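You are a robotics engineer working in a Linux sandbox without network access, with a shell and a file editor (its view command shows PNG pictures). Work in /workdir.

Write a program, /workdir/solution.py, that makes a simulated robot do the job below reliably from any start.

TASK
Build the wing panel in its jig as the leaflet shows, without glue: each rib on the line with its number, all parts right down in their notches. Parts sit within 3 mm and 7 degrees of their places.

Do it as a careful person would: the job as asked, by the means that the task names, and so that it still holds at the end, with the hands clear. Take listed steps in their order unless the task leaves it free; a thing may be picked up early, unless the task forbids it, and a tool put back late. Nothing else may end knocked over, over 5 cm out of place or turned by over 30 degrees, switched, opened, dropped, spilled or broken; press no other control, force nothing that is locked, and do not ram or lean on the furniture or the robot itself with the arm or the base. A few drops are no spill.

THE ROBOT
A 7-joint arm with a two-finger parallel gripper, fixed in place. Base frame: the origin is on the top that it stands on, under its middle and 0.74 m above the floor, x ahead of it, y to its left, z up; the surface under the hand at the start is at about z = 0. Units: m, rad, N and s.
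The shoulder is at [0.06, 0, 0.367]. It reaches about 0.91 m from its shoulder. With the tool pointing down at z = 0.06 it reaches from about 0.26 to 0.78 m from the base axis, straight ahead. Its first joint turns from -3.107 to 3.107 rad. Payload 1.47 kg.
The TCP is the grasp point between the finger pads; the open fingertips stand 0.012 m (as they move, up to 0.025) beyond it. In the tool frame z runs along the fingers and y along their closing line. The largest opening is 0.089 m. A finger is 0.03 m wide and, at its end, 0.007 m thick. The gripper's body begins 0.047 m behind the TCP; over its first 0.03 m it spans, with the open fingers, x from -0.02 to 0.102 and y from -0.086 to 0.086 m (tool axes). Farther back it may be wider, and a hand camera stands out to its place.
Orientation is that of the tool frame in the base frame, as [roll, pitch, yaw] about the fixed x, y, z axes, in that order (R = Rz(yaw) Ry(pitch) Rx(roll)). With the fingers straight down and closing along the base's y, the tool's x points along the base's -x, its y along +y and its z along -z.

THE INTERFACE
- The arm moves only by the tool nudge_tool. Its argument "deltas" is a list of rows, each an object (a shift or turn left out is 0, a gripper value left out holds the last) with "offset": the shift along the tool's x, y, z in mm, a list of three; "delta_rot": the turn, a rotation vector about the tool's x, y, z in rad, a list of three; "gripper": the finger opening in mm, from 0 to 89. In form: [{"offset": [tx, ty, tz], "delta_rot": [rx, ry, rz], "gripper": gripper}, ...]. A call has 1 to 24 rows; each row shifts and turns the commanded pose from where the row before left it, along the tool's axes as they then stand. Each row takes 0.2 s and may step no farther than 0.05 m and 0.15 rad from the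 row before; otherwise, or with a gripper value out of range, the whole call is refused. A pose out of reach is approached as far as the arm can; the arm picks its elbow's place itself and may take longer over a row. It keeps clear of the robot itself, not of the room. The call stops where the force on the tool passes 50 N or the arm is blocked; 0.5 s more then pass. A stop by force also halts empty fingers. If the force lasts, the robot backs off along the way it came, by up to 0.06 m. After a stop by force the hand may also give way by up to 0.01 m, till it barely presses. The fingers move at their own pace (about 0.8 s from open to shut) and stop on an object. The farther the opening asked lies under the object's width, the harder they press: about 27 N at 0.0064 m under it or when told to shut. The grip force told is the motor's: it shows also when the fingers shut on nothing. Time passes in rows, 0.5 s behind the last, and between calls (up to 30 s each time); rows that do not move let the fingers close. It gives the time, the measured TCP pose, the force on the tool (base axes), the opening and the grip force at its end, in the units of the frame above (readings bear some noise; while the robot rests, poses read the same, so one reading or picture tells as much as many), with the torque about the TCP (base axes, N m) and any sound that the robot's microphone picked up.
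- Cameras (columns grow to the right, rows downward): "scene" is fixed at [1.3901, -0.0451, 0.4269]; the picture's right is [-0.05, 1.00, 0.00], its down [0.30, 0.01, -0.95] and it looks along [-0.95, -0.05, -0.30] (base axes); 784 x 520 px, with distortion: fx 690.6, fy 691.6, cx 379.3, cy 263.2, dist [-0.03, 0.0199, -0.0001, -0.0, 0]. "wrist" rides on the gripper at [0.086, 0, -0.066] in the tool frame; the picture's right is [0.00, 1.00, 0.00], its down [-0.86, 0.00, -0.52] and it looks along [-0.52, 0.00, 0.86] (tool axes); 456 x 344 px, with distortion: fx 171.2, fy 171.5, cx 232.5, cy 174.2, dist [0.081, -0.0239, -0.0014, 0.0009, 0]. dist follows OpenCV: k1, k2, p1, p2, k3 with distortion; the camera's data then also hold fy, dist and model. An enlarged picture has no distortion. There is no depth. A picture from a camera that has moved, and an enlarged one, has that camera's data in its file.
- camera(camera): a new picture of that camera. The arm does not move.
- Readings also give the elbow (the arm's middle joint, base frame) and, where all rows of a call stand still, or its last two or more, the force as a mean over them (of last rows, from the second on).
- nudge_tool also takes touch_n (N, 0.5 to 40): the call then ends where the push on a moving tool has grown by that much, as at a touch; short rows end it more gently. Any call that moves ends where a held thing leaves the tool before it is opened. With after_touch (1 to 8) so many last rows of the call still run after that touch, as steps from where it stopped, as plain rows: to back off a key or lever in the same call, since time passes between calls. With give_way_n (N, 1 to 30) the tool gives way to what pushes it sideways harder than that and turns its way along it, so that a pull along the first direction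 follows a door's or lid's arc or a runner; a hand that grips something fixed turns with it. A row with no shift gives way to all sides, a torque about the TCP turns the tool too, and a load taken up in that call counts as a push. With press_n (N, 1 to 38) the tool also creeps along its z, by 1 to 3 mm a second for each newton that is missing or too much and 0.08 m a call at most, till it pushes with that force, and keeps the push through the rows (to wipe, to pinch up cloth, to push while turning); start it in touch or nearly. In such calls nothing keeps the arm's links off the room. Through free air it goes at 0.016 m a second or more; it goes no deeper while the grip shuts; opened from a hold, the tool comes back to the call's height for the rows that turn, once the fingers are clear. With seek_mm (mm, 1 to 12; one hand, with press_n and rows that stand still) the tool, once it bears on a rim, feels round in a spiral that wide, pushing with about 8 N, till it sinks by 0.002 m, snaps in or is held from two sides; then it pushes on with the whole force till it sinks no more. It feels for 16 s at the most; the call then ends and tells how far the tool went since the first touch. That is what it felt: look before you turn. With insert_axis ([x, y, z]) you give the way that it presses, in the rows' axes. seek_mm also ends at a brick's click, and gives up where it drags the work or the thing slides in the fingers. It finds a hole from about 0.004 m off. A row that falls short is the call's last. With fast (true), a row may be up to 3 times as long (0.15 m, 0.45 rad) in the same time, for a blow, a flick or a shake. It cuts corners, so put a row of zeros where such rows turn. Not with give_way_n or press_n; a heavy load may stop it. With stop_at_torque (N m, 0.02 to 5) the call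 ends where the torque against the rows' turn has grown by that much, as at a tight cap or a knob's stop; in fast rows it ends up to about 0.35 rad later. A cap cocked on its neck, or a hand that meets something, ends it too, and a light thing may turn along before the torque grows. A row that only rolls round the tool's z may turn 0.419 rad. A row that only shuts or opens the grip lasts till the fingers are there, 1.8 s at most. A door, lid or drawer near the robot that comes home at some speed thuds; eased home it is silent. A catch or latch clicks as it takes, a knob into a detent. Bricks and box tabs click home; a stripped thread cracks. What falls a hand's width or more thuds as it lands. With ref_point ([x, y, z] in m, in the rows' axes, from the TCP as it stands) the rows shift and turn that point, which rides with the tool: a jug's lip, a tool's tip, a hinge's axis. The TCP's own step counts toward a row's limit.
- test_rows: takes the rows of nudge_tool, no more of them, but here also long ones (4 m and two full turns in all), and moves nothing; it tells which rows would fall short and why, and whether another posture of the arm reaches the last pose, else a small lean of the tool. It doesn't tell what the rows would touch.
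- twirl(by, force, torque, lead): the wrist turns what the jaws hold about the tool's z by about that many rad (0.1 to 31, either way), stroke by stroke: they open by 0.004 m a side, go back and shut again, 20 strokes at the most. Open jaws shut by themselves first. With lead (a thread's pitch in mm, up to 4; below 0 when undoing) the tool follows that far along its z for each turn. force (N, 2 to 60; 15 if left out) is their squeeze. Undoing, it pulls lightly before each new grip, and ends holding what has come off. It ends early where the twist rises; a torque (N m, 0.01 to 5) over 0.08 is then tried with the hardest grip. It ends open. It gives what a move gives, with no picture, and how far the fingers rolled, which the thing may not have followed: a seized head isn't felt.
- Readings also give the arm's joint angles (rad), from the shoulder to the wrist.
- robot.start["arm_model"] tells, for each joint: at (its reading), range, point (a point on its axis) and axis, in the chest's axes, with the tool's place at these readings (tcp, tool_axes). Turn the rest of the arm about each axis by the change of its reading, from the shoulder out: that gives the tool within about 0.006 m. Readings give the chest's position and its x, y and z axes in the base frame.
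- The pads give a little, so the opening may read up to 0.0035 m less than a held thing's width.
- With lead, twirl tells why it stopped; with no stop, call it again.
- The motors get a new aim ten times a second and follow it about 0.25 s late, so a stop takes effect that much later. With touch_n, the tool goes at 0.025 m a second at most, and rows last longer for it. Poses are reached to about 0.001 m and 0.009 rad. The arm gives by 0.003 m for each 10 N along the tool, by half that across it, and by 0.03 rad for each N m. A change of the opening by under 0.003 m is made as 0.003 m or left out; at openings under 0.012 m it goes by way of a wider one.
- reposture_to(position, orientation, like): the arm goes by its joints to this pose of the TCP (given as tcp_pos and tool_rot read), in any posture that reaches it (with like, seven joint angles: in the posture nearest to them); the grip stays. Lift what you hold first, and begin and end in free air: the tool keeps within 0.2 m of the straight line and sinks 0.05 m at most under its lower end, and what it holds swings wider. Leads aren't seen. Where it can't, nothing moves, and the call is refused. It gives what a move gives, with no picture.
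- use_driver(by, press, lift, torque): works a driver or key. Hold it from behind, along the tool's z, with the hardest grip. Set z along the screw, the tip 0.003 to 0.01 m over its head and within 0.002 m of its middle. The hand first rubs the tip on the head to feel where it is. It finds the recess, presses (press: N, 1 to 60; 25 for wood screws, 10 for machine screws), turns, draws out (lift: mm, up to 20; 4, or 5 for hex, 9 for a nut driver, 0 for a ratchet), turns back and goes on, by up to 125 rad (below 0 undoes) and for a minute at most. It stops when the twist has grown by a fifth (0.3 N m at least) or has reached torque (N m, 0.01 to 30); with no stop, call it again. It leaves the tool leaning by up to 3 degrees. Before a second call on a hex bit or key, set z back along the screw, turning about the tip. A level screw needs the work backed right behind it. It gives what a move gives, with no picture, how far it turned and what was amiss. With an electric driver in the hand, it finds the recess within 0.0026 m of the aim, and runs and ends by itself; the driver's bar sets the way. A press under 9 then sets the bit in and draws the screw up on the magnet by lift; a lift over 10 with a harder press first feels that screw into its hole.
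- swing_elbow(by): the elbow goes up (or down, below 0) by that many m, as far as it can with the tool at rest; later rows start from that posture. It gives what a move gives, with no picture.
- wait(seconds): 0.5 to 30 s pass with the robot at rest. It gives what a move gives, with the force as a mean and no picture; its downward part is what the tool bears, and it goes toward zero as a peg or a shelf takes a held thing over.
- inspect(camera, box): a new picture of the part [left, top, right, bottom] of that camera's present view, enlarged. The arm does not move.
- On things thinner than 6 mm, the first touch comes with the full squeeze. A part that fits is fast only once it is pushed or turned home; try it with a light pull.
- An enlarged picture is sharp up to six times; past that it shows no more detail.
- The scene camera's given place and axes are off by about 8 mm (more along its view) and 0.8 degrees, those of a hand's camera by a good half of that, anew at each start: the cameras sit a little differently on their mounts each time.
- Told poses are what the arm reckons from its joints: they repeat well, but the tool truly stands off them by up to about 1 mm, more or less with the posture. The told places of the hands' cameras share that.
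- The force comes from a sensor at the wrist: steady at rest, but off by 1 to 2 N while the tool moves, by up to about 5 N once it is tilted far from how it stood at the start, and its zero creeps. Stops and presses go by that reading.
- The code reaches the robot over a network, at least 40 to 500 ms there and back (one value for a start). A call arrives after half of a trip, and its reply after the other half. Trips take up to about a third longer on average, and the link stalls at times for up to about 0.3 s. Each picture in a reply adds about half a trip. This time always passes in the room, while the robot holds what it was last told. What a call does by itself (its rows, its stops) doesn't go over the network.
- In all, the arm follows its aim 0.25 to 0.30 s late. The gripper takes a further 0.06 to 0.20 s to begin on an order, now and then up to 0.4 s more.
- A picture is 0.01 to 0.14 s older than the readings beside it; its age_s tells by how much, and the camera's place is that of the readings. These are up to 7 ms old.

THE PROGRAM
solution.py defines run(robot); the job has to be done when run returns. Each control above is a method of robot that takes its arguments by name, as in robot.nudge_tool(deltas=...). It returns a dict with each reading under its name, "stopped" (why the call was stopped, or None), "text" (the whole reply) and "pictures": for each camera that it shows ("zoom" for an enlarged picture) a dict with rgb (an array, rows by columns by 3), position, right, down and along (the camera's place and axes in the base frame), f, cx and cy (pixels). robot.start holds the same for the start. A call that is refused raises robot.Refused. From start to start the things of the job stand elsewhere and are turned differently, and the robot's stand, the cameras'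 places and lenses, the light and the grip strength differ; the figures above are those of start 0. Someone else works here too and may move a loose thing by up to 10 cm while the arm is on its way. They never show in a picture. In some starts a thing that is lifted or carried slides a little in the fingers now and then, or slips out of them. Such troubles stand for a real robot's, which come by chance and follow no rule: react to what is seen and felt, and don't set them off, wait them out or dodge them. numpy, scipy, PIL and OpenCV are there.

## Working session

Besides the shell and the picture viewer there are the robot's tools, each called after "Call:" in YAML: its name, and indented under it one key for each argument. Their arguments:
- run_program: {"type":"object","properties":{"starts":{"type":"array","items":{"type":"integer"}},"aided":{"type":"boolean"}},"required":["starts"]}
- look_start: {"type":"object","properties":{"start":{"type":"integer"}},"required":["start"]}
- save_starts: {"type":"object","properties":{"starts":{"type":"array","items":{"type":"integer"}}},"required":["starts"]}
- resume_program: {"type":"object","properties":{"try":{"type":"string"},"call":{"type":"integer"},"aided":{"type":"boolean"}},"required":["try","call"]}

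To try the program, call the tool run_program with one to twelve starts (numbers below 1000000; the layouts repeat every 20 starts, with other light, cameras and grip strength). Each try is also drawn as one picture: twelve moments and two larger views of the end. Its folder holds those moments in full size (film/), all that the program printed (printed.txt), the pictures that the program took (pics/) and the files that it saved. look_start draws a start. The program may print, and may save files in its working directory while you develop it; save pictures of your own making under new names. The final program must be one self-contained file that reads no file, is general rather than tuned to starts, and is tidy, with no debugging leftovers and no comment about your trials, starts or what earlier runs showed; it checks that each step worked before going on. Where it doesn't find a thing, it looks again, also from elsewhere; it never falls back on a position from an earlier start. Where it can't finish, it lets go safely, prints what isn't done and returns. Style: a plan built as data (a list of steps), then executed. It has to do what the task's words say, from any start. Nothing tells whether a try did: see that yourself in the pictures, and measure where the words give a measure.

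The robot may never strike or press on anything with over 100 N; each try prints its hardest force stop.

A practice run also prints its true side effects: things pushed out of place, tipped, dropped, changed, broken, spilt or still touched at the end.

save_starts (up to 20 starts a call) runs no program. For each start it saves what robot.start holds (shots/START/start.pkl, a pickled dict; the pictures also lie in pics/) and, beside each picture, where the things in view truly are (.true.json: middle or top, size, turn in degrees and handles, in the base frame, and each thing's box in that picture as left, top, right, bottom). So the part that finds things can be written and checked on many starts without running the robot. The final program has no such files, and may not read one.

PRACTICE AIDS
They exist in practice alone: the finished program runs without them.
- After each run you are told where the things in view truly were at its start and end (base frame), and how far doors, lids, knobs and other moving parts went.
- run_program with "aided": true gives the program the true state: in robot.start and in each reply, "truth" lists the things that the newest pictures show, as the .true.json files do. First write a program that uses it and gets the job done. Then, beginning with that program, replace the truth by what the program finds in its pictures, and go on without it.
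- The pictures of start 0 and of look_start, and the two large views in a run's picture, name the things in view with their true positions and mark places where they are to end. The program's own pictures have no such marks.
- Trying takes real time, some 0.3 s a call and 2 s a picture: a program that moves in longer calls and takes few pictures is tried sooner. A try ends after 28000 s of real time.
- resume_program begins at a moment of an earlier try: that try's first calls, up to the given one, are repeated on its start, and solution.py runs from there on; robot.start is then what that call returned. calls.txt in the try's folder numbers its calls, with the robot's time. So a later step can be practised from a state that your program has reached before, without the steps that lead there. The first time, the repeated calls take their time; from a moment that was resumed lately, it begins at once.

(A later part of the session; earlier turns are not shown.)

View /workdir/tmp/m1.png

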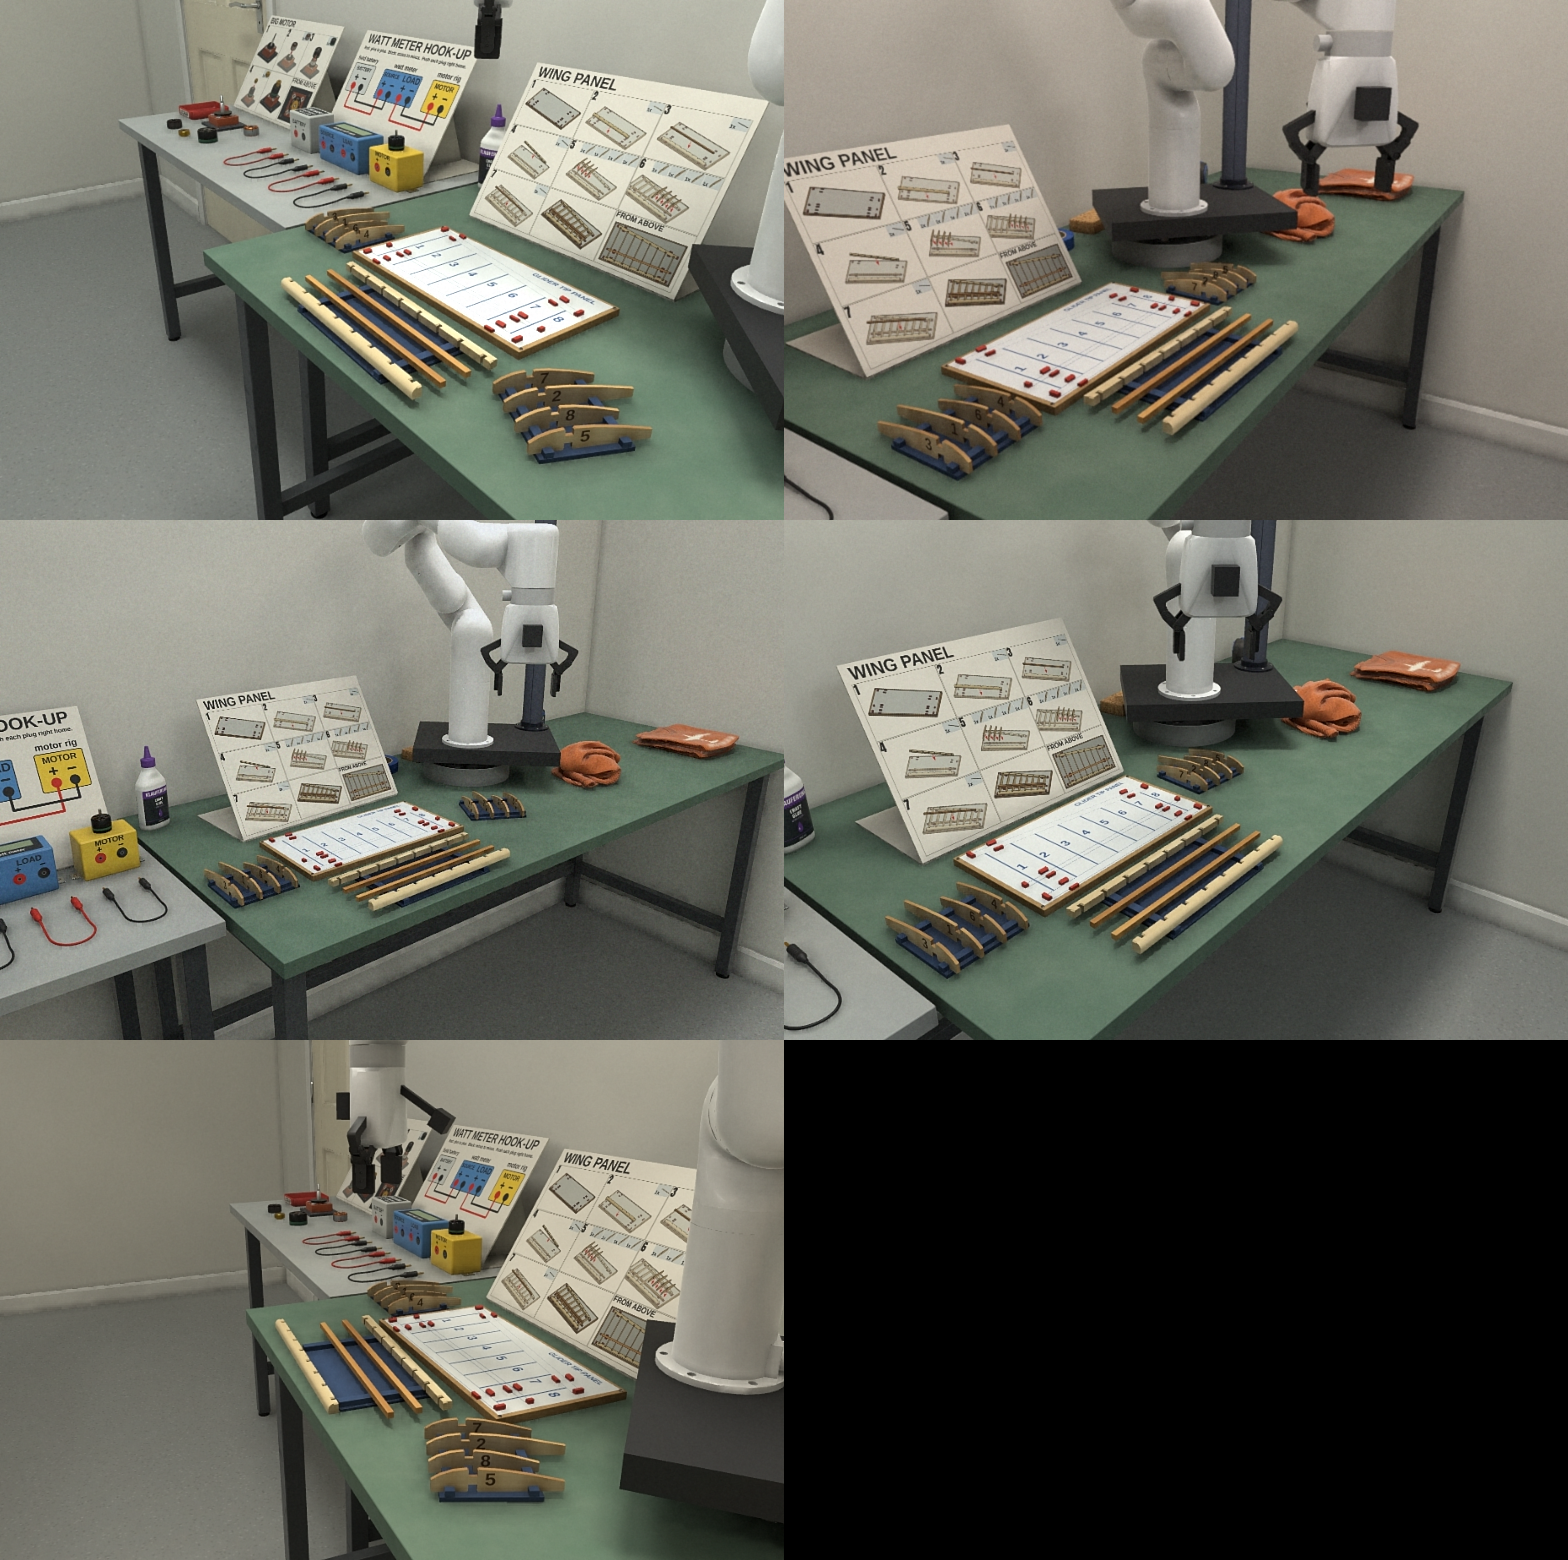

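View /workdir/tmp/m2.png

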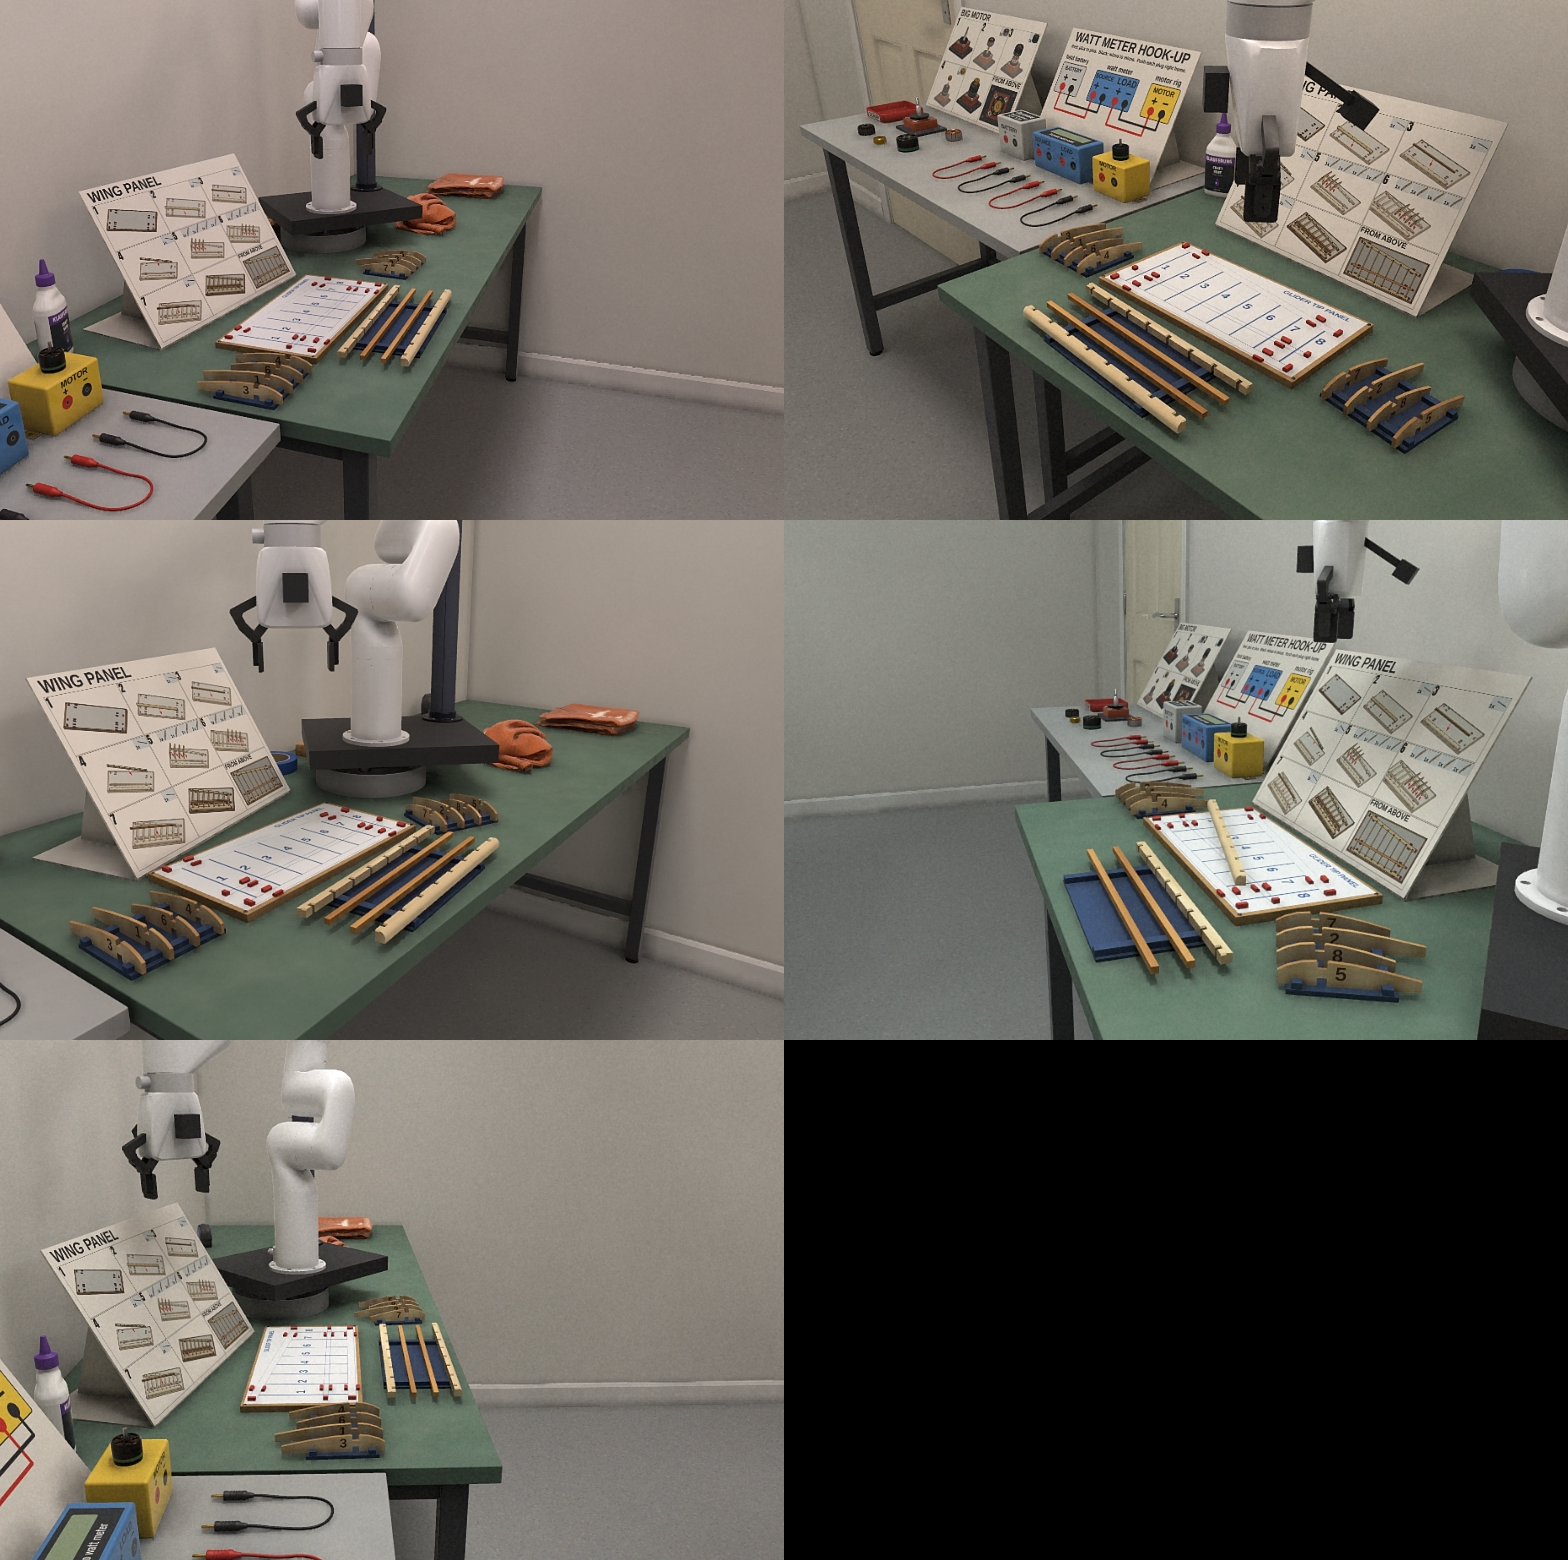

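View /workdir/tmp/m3.png

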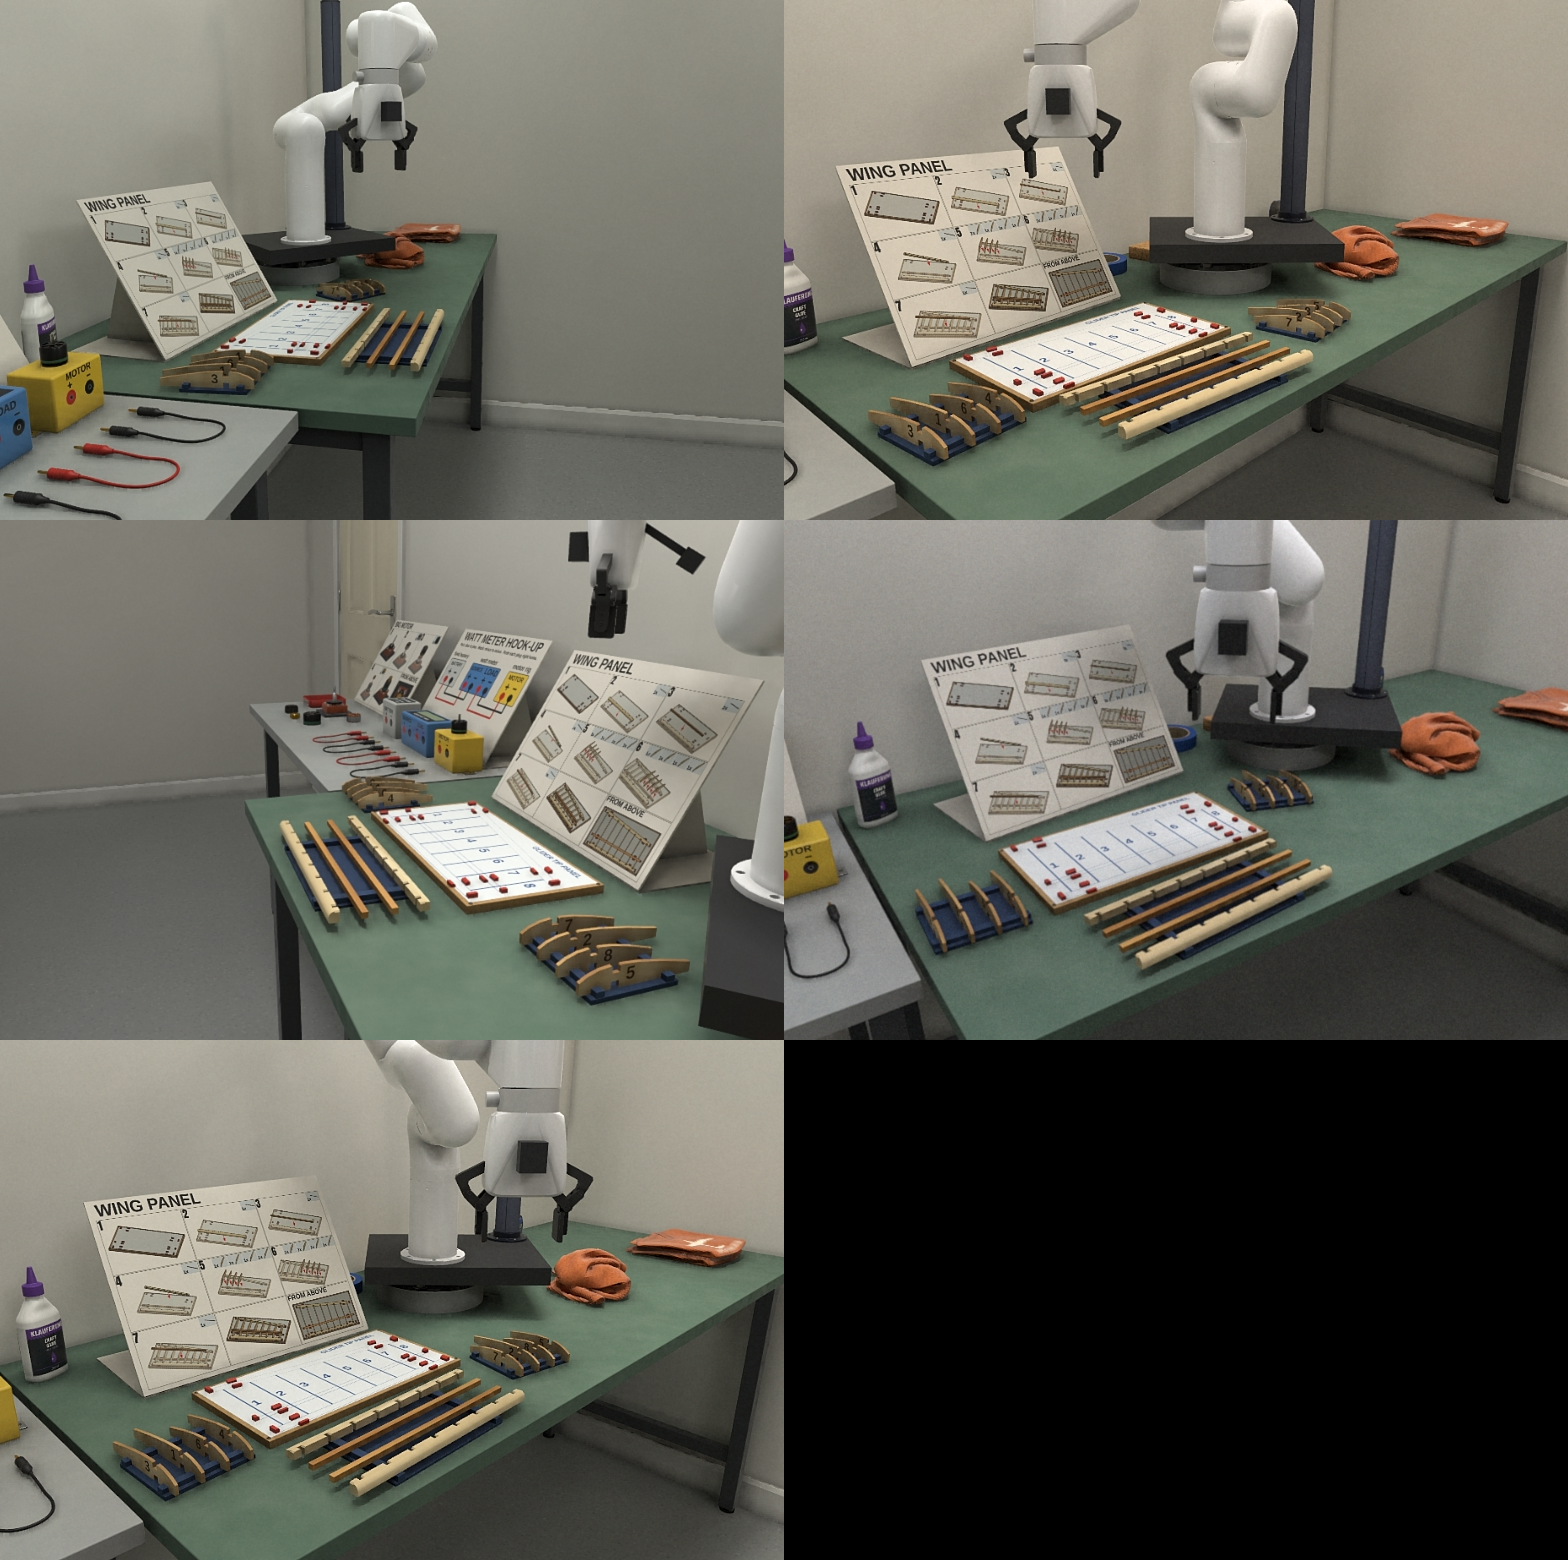

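View /workdir/runs/002_start1/pics/000_scene.png

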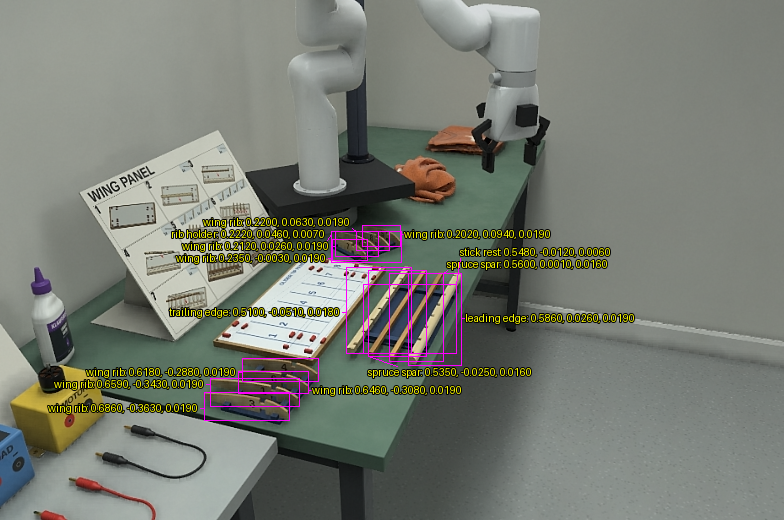

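```bash
cd /workdir; cat > lib0.py <<'EOF'
import numpy as np, json, pickle
from scipy.spatial.transform import Rotation as Rot
from PIL import Image

def Rdown(yaw, tilt=0.0):
    """tool x points along heading yaw"""
    c,s=np.cos(yaw),np.sin(yaw)
    R=np.array([[c,s,0],[s,-c,0],[0,0,-1.]])
    return R@Rot.from_rotvec([0,tilt,0]).as_matrix()

class Arm:
    def __init__(s,robot):
        s.r=robot; s.last=robot.start
        s.p=np.array(s.last['tcp_pos']); s.R=Rot.from_euler('xyz',s.last['tool_rot']).as_matrix()
    def go(s,p,R=None,grip=None,step=0.04,rstep=0.14,**kw):
        R=s.R if R is None else R
        p=np.array(p,float)
        rv=Rot.from_matrix(s.R.T@R).as_rotvec()
        n=max(1,int(np.ceil(max(np.linalg.norm(p-s.p)/step,np.linalg.norm(rv)/rstep))))
        rows=[];Rc=s.R
        for i in range(n):
            row={'offset':list(Rc.T@(p-s.p)/n*1000),'delta_rot':list(rv/n)}
            if grip is not None: row['gripper']=grip
            rows.append(row); Rc=Rc@Rot.from_rotvec(rv/n).as_matrix()
        for i in range(0,n,24):
            s.last=s.r.nudge_tool(deltas=rows[i:i+24],**kw)
        s.p=p;s.R=R
        return s.last
EOF
cat > body.py <<'EOF'
def run(robot):
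    a=Arm(robot)
    print(robot.start.get('truth'))
    r=robot.inspect(camera='scene',box=[80,130,380,370])
    print(r['text']); print({k:(v if k!='rgb' else v.shape) for k,v in r['pictures']['zoom'].items()})
    for b in ([90,140,220,230],[190,140,320,230],[110,210,240,300],[220,200,350,290],[130,275,260,365],[230,240,360,330]):
        robot.inspect(camera='scene',box=b)
    r=a.go([0.45,-0.15,0.25])
    print(r['text']); print(list(r.keys()), list(r['pictures'].keys()))
    r=robot.inspect(camera='wrist',box=[0,0,456,344])
    print(r['text']); print({k:(v if k!='rgb' else v.shape) for k,v in r['pictures']['zoom'].items()})
    r=robot.inspect(camera='wrist',box=[150,50,300,170])
    print(r['text']); print({k:(v if k!='rgb' else v.shape) for k,v in r['pictures']['zoom'].items()})
    r=robot.camera(camera='wrist')
    print(r['text']);print(r.get('truth'))
EOF
cat lib0.py body.py > solution.py
```

```text
(no output)
```

Call:
run_program:
  starts: [0]
  aided: true

```text
start 0: the program ran to its end; ended at 5 s after 11 calls; force stops 0; side effects: none; picture: runs/003_start0/film.png
truly, at the start (base frame, m): leading edge middle [0.612, -0.005, 0.019], turned 135.0 degrees; trailing edge middle [0.536, -0.081, 0.018], turned 135.0 degrees; spruce spar middle [0.587, -0.031, 0.016], turned 135.0 degrees; spruce spar middle [0.561, -0.056, 0.016], turned 135.0 degrees; wing rib middle [0.616, -0.374, 0.019], turned 132.0 degrees; wing rib middle [0.296, 0.087, 0.019], turned 157.0 degrees; wing rib middle [0.643, -0.396, 0.019], turned 132.0 degrees; wing rib middle [0.577, -0.318, 0.019], turned 132.0 degrees; wing rib middle [0.237, 0.121, 0.019], turned 157.0 degrees; wing rib middle [0.604, -0.339, 0.019], turned 132.0 degrees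; wing rib middle [0.333, 0.087, 0.019], turned 157.0 degrees; wing rib middle [0.272, 0.116, 0.019], turned 157.0 degrees; leaflet middle [0.272, -0.337, 0.133], turned 138.0 degrees
truly, at the end (base frame, m): leading edge middle [0.612, -0.005, 0.019], turned 135.0 degrees; trailing edge middle [0.536, -0.081, 0.018], turned 135.0 degrees; spruce spar middle [0.587, -0.031, 0.016], turned 135.0 degrees; spruce spar middle [0.561, -0.056, 0.016], turned 135.0 degrees; wing rib middle [0.616, -0.374, 0.019], turned 132.0 degrees; wing rib middle [0.296, 0.087, 0.019], turned 157.0 degrees; wing rib middle [0.643, -0.396, 0.019], turned 132.0 degrees; wing rib middle [0.577, -0.318, 0.019], turned 132.0 degrees; wing rib middle [0.237, 0.121, 0.019], turned 157.0 degrees; wing rib middle [0.604, -0.339, 0.019], turned 132.0 degrees; wing rib middle [0.333, 0.087, 0.019], turned 157.0 degrees; wing rib middle [0.272, 0.116, 0.019], turned 157.0 degrees; stick rest middle [0.574, -0.043, 0.006], turned 135.0 degrees; leaflet middle [0.272, -0.337, 0.133], turned 138.0 degrees; rib holder middle [0.618, -0.349, 0.007], turned 132.0 degrees; rib holder middle [0.287, 0.107, 0.007], turned 157.0 degrees
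t': array([1.e-04, 1.e+00, 2.e-04]), 'down': array([ 8.565e-01, -2.000e-04,  5.161e-01]), 'along': array([ 5.161e-01,  2.000e-04, -8.565e-01]), 'f': 514.2, 'cx': 249.8, 'cy': 359.0, 'age_s': 0.05, 'rgb': (347, 456, 3)}
taken
[{'name': 'leading edge', 'centre': [0.612, -0.005, 0.019], 'size': [0.322, 0.013, 0.014], 'yaw': 135.0, 'tilt': 0, 'foot_top_z': [0.012, 0.026]}, {'name': 'trailing edge', 'centre': [0.536, -0.081, 0.018], 'size': [0.327, 0.013, 0.011], 'yaw': 135.0, 'tilt': 0, 'foot_top_z': [0.012, 0.023]}, {'name': 'spruce spar', 'centre': [0.587, -0.031, 0.016], 'size': [0.322, 0.008, 0.008], 'yaw': 135.0, 'tilt': 0, 'foot_top_z': [0.012, 0.02]}, {'name': 'spruce spar', 'centre': [0.561, -0.056, 0.016], 'size': [0.322, 0.008, 0.008], 'yaw': 135.0, 'tilt': 0, 'foot_top_z': [0.012, 0.02]}, {'name': 'wing rib', 'centre': [0.616, -0.374, 0.019], 'size': [0.004, 0.155, 0.025], 'yaw': 132.0, 'tilt': 0, 'foot_top_z': [0.006, 0.031]}, {'name': 'wing rib', 'centre': [0.296, 0.087, 0.019], 'size': [0.004, 0.149, 0.025], 'yaw': 157.0, 'tilt': 0, 'foot_top_z': [0.006, 0.031]}, {'name': 'wing rib', 'centre': [0.643, -0.396, 0.019], 'size': [0.004, 0.143, 0.025], 'yaw': 132.0, 'tilt': 0, 'foot_top_z': [0.006, 0.031]}, {'name': 'wing rib', 'centre': [0.577, -0.318, 0.019], 'size': [0.004, 0.137, 0.025], 'yaw': 132.0, 'tilt': 0, 'foot_top_z': [0.006, 0.031]}, {'name': 'wing rib', 'centre': [0.237, 0.121, 0.019], 'size': [0.004, 0.131, 0.025], 'yaw': 157.0, 'tilt': 0, 'foot_top_z': [0.006, 0.031]}, {'name': 'wing rib', 'centre': [0.604, -0.339, 0.019], 'size': [0.004, 0.125, 0.025], 'yaw': 132.0, 'tilt': 0, 'foot_top_z': [0.006, 0.031]}, {'name': 'wing rib', 'centre': [0.333, 0.087, 0.019], 'size': [0.004, 0.12, 0.025], 'yaw': 157.0, 'tilt': 0, 'foot_top_z': [0.006, 0.031]}, {'name':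 'wing rib', 'centre': [0.272, 0.116, 0.019], 'size': [0.004, 0.114, 0.025], 'yaw': 157.0, 'tilt': 0, 'foot_top_z': [0.006, 0.031]}, {'name': 'stick rest', 'centre': [0.574, -0.043, 0.006], 'size': [0.21, 0.128, 0.012], 'yaw': 135.0, 'tilt': 0, 'foot_top_z': [0.0, 0.012]}, {'name': 'leaflet', 'centre': [0.272, -0.337, 0.133], 'size': [0.42, 0.193, 0.265], 'yaw': 138.0, 'tilt': 0, 'foot_top_z': [0.0, 0.265]}, {'name': 'rib holder', 'centre': [0.618, -0.349, 0.007], 'size': [0.124, 0.102, 0.013], 'yaw': 132.0, 'tilt': 0, 'foot_top_z': [0.0, 0.013]}, {'name': 'rib holder', 'centre': [0.287, 0.107, 0.007], 'size': [0.124, 0.102, 0.013], 'yaw': 157.0, 'tilt': 0, 'foot_top_z': [0.0, 0.013]}]
```

```bash
cd /workdir; ls runs/003_start0 runs/003_start0/pics runs/003_start0/film; cat runs/003_start0/calls.txt; tail -n +2 runs/003_start0/printed.txt | cut -c1-700
```

```text
runs/003_start0:
calls.txt
film
film.png
pics
printed.txt
solution.py

runs/003_start0/film:
00_0s.png
01_0s.png
02_0s.png
03_0s.png
04_0s.png
05_0s.png
06_5s.png
07_5s.png
08_5s.png
09_5s.png
10_5s.png
11_5s.png

runs/003_start0/pics:
000_scene.json
000_scene.png
000_wrist.json
000_wrist.png
001_zoom.json
001_zoom.png
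002_zoom.json
002_zoom.png
003_zoom.json
003_zoom.png
004_zoom.json
004_zoom.png
005_zoom.json
005_zoom.png
006_zoom.json
006_zoom.png
007_zoom.json
007_zoom.png
009_zoom.json
009_zoom.png
010_zoom.json
010_zoom.png
011_wrist.json
011_wrist.png
1 0.1 s inspect
2 0.3 s inspect
3 0.6 s inspect
4 0.8 s inspect
5 1.2 s inspect
6 1.4 s inspect
7 1.6 s inspect
8 4.2 s nudge_tool
9 4.3 s inspect
10 4.5 s inspect
11 4.8 s camera
2.16 times; it has an f, cx and cy of its own
{'position': array([ 1.3901, -0.0451,  0.4269]), 'right': array([-0.0498,  0.9988,  0.    ]), 'down': array([ 0.3019,  0.015 , -0.9532]), 'along': array([-0.9521, -0.0475, -0.3022]), 'f': 1491.6, 'cx': 716.3, 'cy': 288.8, 'age_s': 0.018, 'rgb': (521, 784, 3)}
time_s: 4.2
tcp_pos: [0.4493, -0.1508, 0.2496]
tool_rot: [3.141, 0.0, -3.141]
wrist_force: [-0.2, 0.1, 0.0]
torque: [-0.01, -0.02, -0.01]
opening: 0.0887
grasp_force: 0.1
joint angles: [-0.716, -0.073, 0.342, 2.356, 0.033, 0.855, 2.747]
elbow: [0.0929, -0.0049, 0.663]
joints allow a turn about the tool's z of: [0.349, -5.76]
chest position: [-0.0002, 0.0, 0.3669]
chest axes: [[1.0, 0.0, 0.0], [0.0, 1.0, 0.0], [0.0, 0.0, 1.0]]
['stopped', 'text', 'time_s', 'tcp_pos', 'tool_rot', 'wrist_force', 'torque', 'opening', 'grasp_force', 'joint angles', 'elbow', "joints allow a turn about the tool's z of", 'chest position', 'chest axes', 'truth', 'pictures'] []
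1.05 times; it has an f, cx and cy of its own
{'position': array([ 0.3633, -0.1513,  0.3161]), 'right': array([3.e-04, 1.e+00, 3.e-04]), 'down': array([ 8.565e-01, -3.000e-04,  5.163e-01]), 'along': array([ 5.163e-01,  1.000e-04, -8.565e-01]), 'f': 179.7, 'cx': 234.1, 'cy': 174.4, 'age_s': 0.04, 'rgb': (347, 456, 3)}
3.00 times; it has an f, cx and cy of its own
{'position': array([ 0.3633, -0.1513,  0.3161]), 'right': array([1.e-04, 1.e+00, 2.e-04]), 'down': array([ 8.565e-01, -2.000e-04,  5.161e-01]), 'along': array([ 5.161e-01,  2.000e-04, -8.565e-01]), 'f': 514.2, 'cx': 249.8, 'cy': 359.0, 'age_s': 0.05, 'rgb': (347, 456, 3)}
taken
[{'name': 'leading edge', 'centre': [0.612, -0.005, 0.019], 'size': [0.322, 0.013, 0.014], 'yaw': 135.0, 'tilt': 0, 'foot_top_z': [0.012, 0.026]}, {'name': 'trailing edge', 'centre': [0.536, -0.081, 0.018], 'size': [0.327, 0.013, 0.011], 'yaw': 135.0, 'tilt': 0, 'foot_top_z': [0.012, 0.023]}, {'name': 'spruce spar', 'centre': [0.587, -0.031, 0.016], 'size': [0.322, 0.008, 0.008], 'yaw': 135.0, 'tilt': 0, 'foot_top_z': [0.012, 0.02]}, {'name': 'spruce spar', 'centre': [0.561, -0.056, 0.016], 'size': [0.322, 0.008, 0.008], 'yaw': 135.0, 'tilt': 0, 'foot_top_z': [0.012, 0.02]}, {'name': 'wing rib', 'centre': [0.616, -0.374, 0.019], 'size': [0.004, 0.155, 0.025], 'yaw': 132.0, 'tilt': 0, 'foot_t
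```

View /workdir/runs/003_start0/film.png

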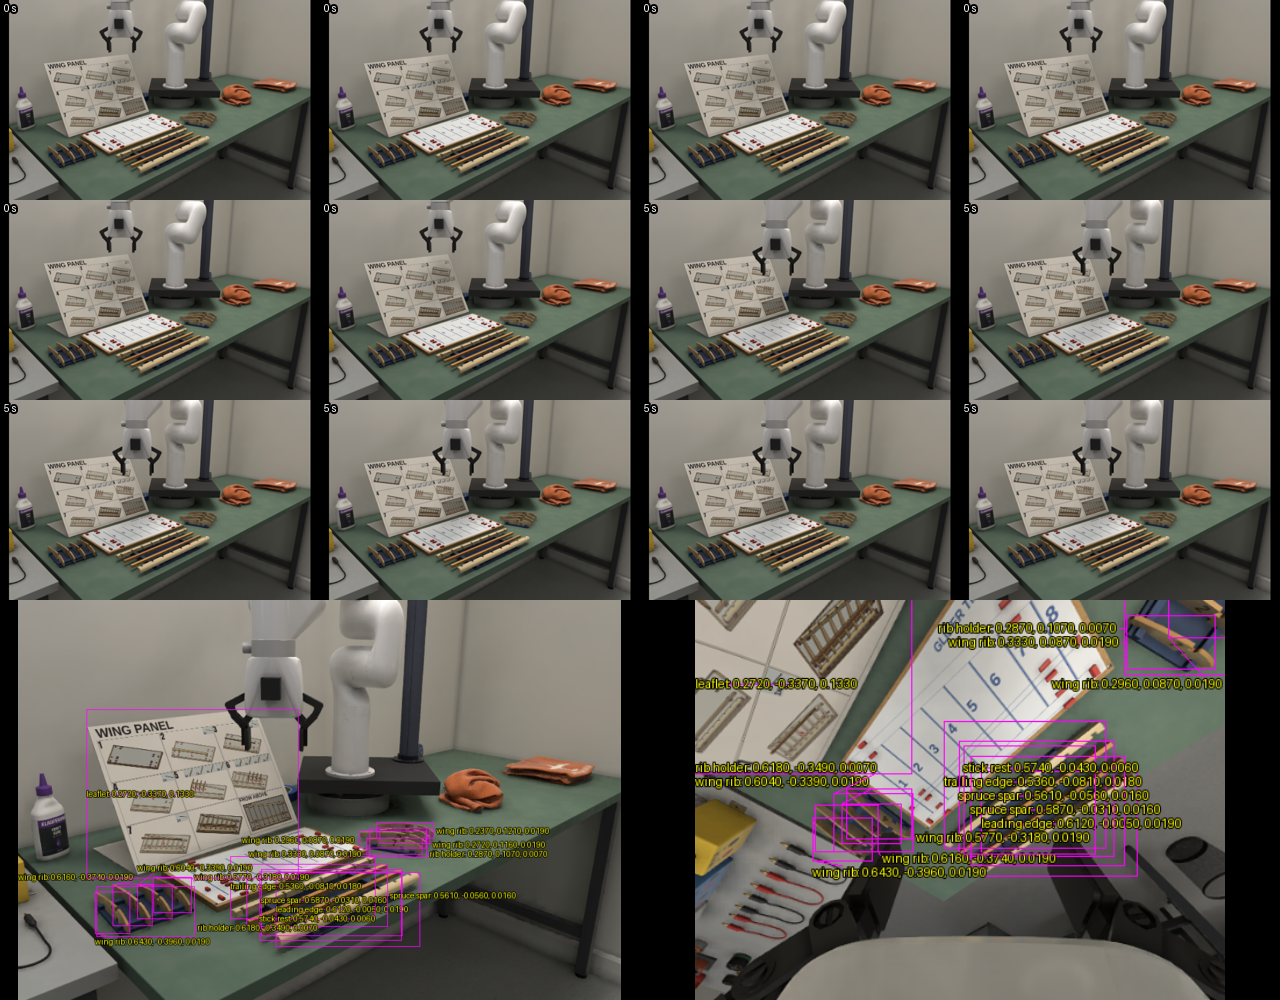

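```bash
cd /workdir; cat > mont.py <<'EOF'
import sys
from PIL import Image
def mont(files,out,cols=2,scale=1.0):
    ims=[Image.open(f).convert('RGB') for f in files]
    if scale!=1: ims=[i.resize((int(i.width*scale),int(i.height*scale)),Image.LANCZOS) for i in ims]
    w=max(i.width for i in ims);h=max(i.height for i in ims)
    M=Image.new('RGB',(w*cols,h*((len(ims)+cols-1)//cols)))
    for k,i in enumerate(ims): M.paste(i,((k%cols)*w,(k//cols)*h))
    M.save(out)
if __name__=='__main__':
    mont(sys.argv[4:],sys.argv[1],int(sys.argv[2]),float(sys.argv[3]))
EOF
python3 mont.py tmp/a.png 2 1 runs/003_start0/pics/00[2-7]_zoom.png
```

```text
(no output)
```

View /workdir/tmp/a.png

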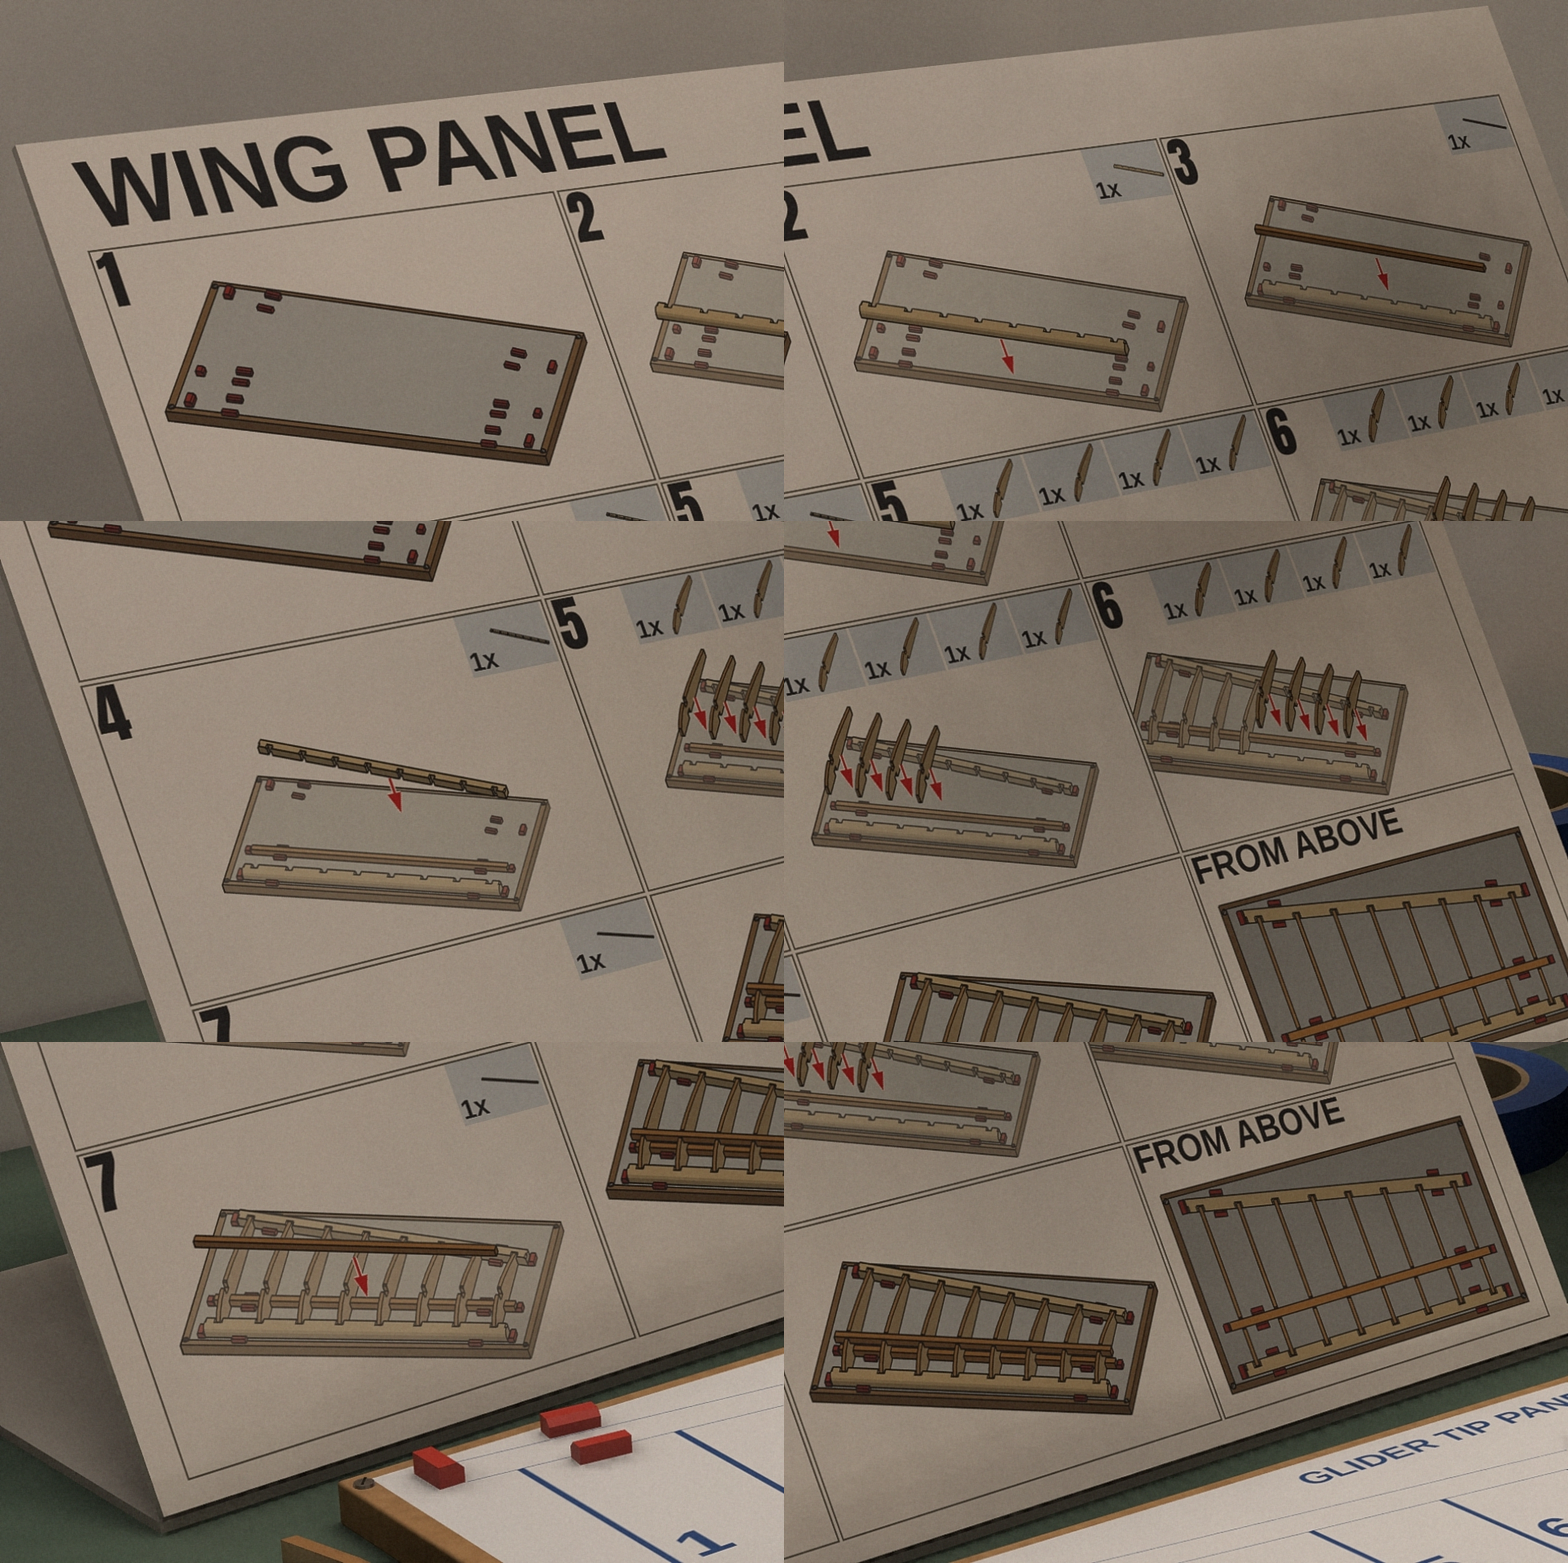

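```bash
cd /workdir; cat > body.py <<'EOF'
def campose(cam,yaw,tilt):
    R=Rdown(yaw,tilt)
    return np.array(cam)-R@np.array([0.086,0,-0.066]),R
def grid(robot,x0,y0,x1,y1,nx,ny):
    w=(x1-x0)/nx;h=(y1-y0)/ny
    for j in range(ny):
        for i in range(nx):
            robot.inspect(camera='wrist',box=[int(x0+i*w),int(y0+j*h),int(x0+(i+1)*w),int(y0+(j+1)*h)])
def run(robot):
    a=Arm(robot)
    for b in ([90,350,220,440],[430,270,560,350],[180,320,310,410],[330,280,460,370],[260,370,390,460],[410,320,540,410]):
        robot.inspect(camera='scene',box=b)
    a.go([0.48,-0.12,0.3])
    a.go([0.48,-0.12,0.3],Rdown(np.radians(270)))
    a.go([0.48,-0.12,0.3],Rdown(np.radians(360)))
    a.go([0.48,-0.12,0.3],Rdown(np.radians(45)))
    r=a.go(*campose([0.46,-0.16,0.26],np.radians(45),0.54))
    print(r['text'])
    robot.camera(camera='wrist')
    robot.camera(camera='scene')
    grid(robot,80,70,384,242,4,3)
    r=a.go(*campose([0.574,-0.043,0.22],np.radians(45),0.54))
    robot.camera(camera='wrist')
    grid(robot,80,115,384,229,4,2)
EOF
cat lib0.py body.py > solution.py
```

```text
(no output)
```

Call:
run_program:
  starts: [0]

```text
start 0: the program ran to its end; ended at 21 s after 35 calls; force stops 0; side effects: none; picture: runs/004_start0/film.png
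truly, at the start (base frame, m): leading edge middle [0.612, -0.005, 0.019], turned 135.0 degrees; trailing edge middle [0.536, -0.081, 0.018], turned 135.0 degrees; spruce spar middle [0.587, -0.031, 0.016], turned 135.0 degrees; spruce spar middle [0.561, -0.056, 0.016], turned 135.0 degrees; wing rib middle [0.616, -0.374, 0.019], turned 132.0 degrees; wing rib middle [0.296, 0.087, 0.019], turned 157.0 degrees; wing rib middle [0.643, -0.396, 0.019], turned 132.0 degrees; wing rib middle [0.577, -0.318, 0.019], turned 132.0 degrees; wing rib middle [0.237, 0.121, 0.019], turned 157.0 degrees; wing rib middle [0.604, -0.339, 0.019], turned 132.0 degrees; wing rib middle [0.333, 0.087, 0.019], turned 157.0 degrees; wing rib middle [0.272, 0.116, 0.019], turned 157.0 degrees; leaflet middle [0.272, -0.337, 0.133], turned 138.0 degrees
truly, at the end (base frame, m): leading edge middle [0.612, -0.005, 0.019], turned 135.0 degrees; trailing edge middle [0.536, -0.081, 0.018], turned 135.0 degrees; spruce spar middle [0.587, -0.031, 0.016], turned 135.0 degrees; spruce spar middle [0.561, -0.056, 0.016], turned 135.0 degrees; wing rib middle [0.616, -0.374, 0.019], turned 132.0 degrees; wing rib middle [0.296, 0.087, 0.019], turned 157.0 degrees; wing rib middle [0.643, -0.396, 0.019], turned 132.0 degrees; wing rib middle [0.577, -0.318, 0.019], turned 132.0 degrees; wing rib middle [0.237, 0.121, 0.019], turned 157.0 degrees; wing rib middle [0.604, -0.339, 0.019], turned 132.0 degrees; wing rib middle [0.333, 0.087, 0.019], turned 157.0 degrees; wing rib middle [0.272, 0.116, 0.019], turned 157.0 degrees; stick rest middle [0.574, -0.043, 0.006], turned 135.0 degrees; rib holder middle [0.618, -0.349, 0.007], turned 132.0 degrees; rib holder middle [0.287, 0.107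, 0.007], turned 157.0 degrees; leaflet middle [0.272, -0.337, 0.133], turned 138.0 degrees
time_s: 13.2
tcp_pos: [0.4316, -0.1886, 0.1586]
tool_rot: [-3.14, -0.546, 0.78]
wrist_force: [-0.2, 0.1, 0.1]
torque: [-0.01, -0.01, -0.02]
opening: 0.0887
grasp_force: 0.1
joint angles: [-0.613, 0.154, -0.052, 2.45, 0.941, 0.702, -2.231]
elbow: [0.1381, -0.0579, 0.6479]
joints allow a turn about the tool's z of: [5.236, -0.873]
chest position: [-0.0002, 0.0, 0.3669]
chest axes: [[1.0, 0.0, 0.0], [0.0, 1.0, 0.0], [0.0, 0.0, 1.0]]
```

```bash
cd /workdir; ls runs/004_start0/pics | grep png | tr '\n' ' '; python3 mont.py tmp/a.png 2 1 runs/004_start0/pics/00[1-6]_zoom.png;  python3 mont.py tmp/b.png 4 1 runs/004_start0/pics/01[4-9]_zoom.png runs/004_start0/pics/02[0-5]_zoom.png; python3 mont.py tmp/c.png 4 1 runs/004_start0/pics/02[89]_zoom.png runs/004_start0/pics/03[0-5]_zoom.png
```

```text
000_scene.png 000_wrist.png 001_zoom.png 002_zoom.png 003_zoom.png 004_zoom.png 005_zoom.png 006_zoom.png 014_wrist.png 015_scene.png 016_zoom.png 017_zoom.png 018_zoom.png 019_zoom.png 020_zoom.png 021_zoom.png 022_zoom.png 023_zoom.png 024_zoom.png 025_zoom.png 026_zoom.png 027_zoom.png 029_wrist.png 030_zoom.png 031_zoom.png 033_zoom.png 034_zoom.png 035_zoom.png 036_zoom.png 037_zoom.png 038_zoom.png Traceback (most recent call last):
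  File "/workdir/mont.py", line 11, in <module>
    mont(sys.argv[4:],sys.argv[1],int(sys.argv[2]),float(sys.argv[3]))
    ~~~~^^^^^^^^^^^^^^^^^^^^^^^^^^^^^^^^^^^^^^^^^^^^^^^^^^^^^^^^^^^^^^
  File "/workdir/mont.py", line 4, in mont
    ims=[Image.open(f).convert('RGB') for f in files]
         ~~~~~~~~~~^^^
    fp = builtins.open(filename, "rb")
FileNotFoundError: [Errno 2] No such file or directory: 'runs/004_start0/pics/02[89]_zoom.png'
```

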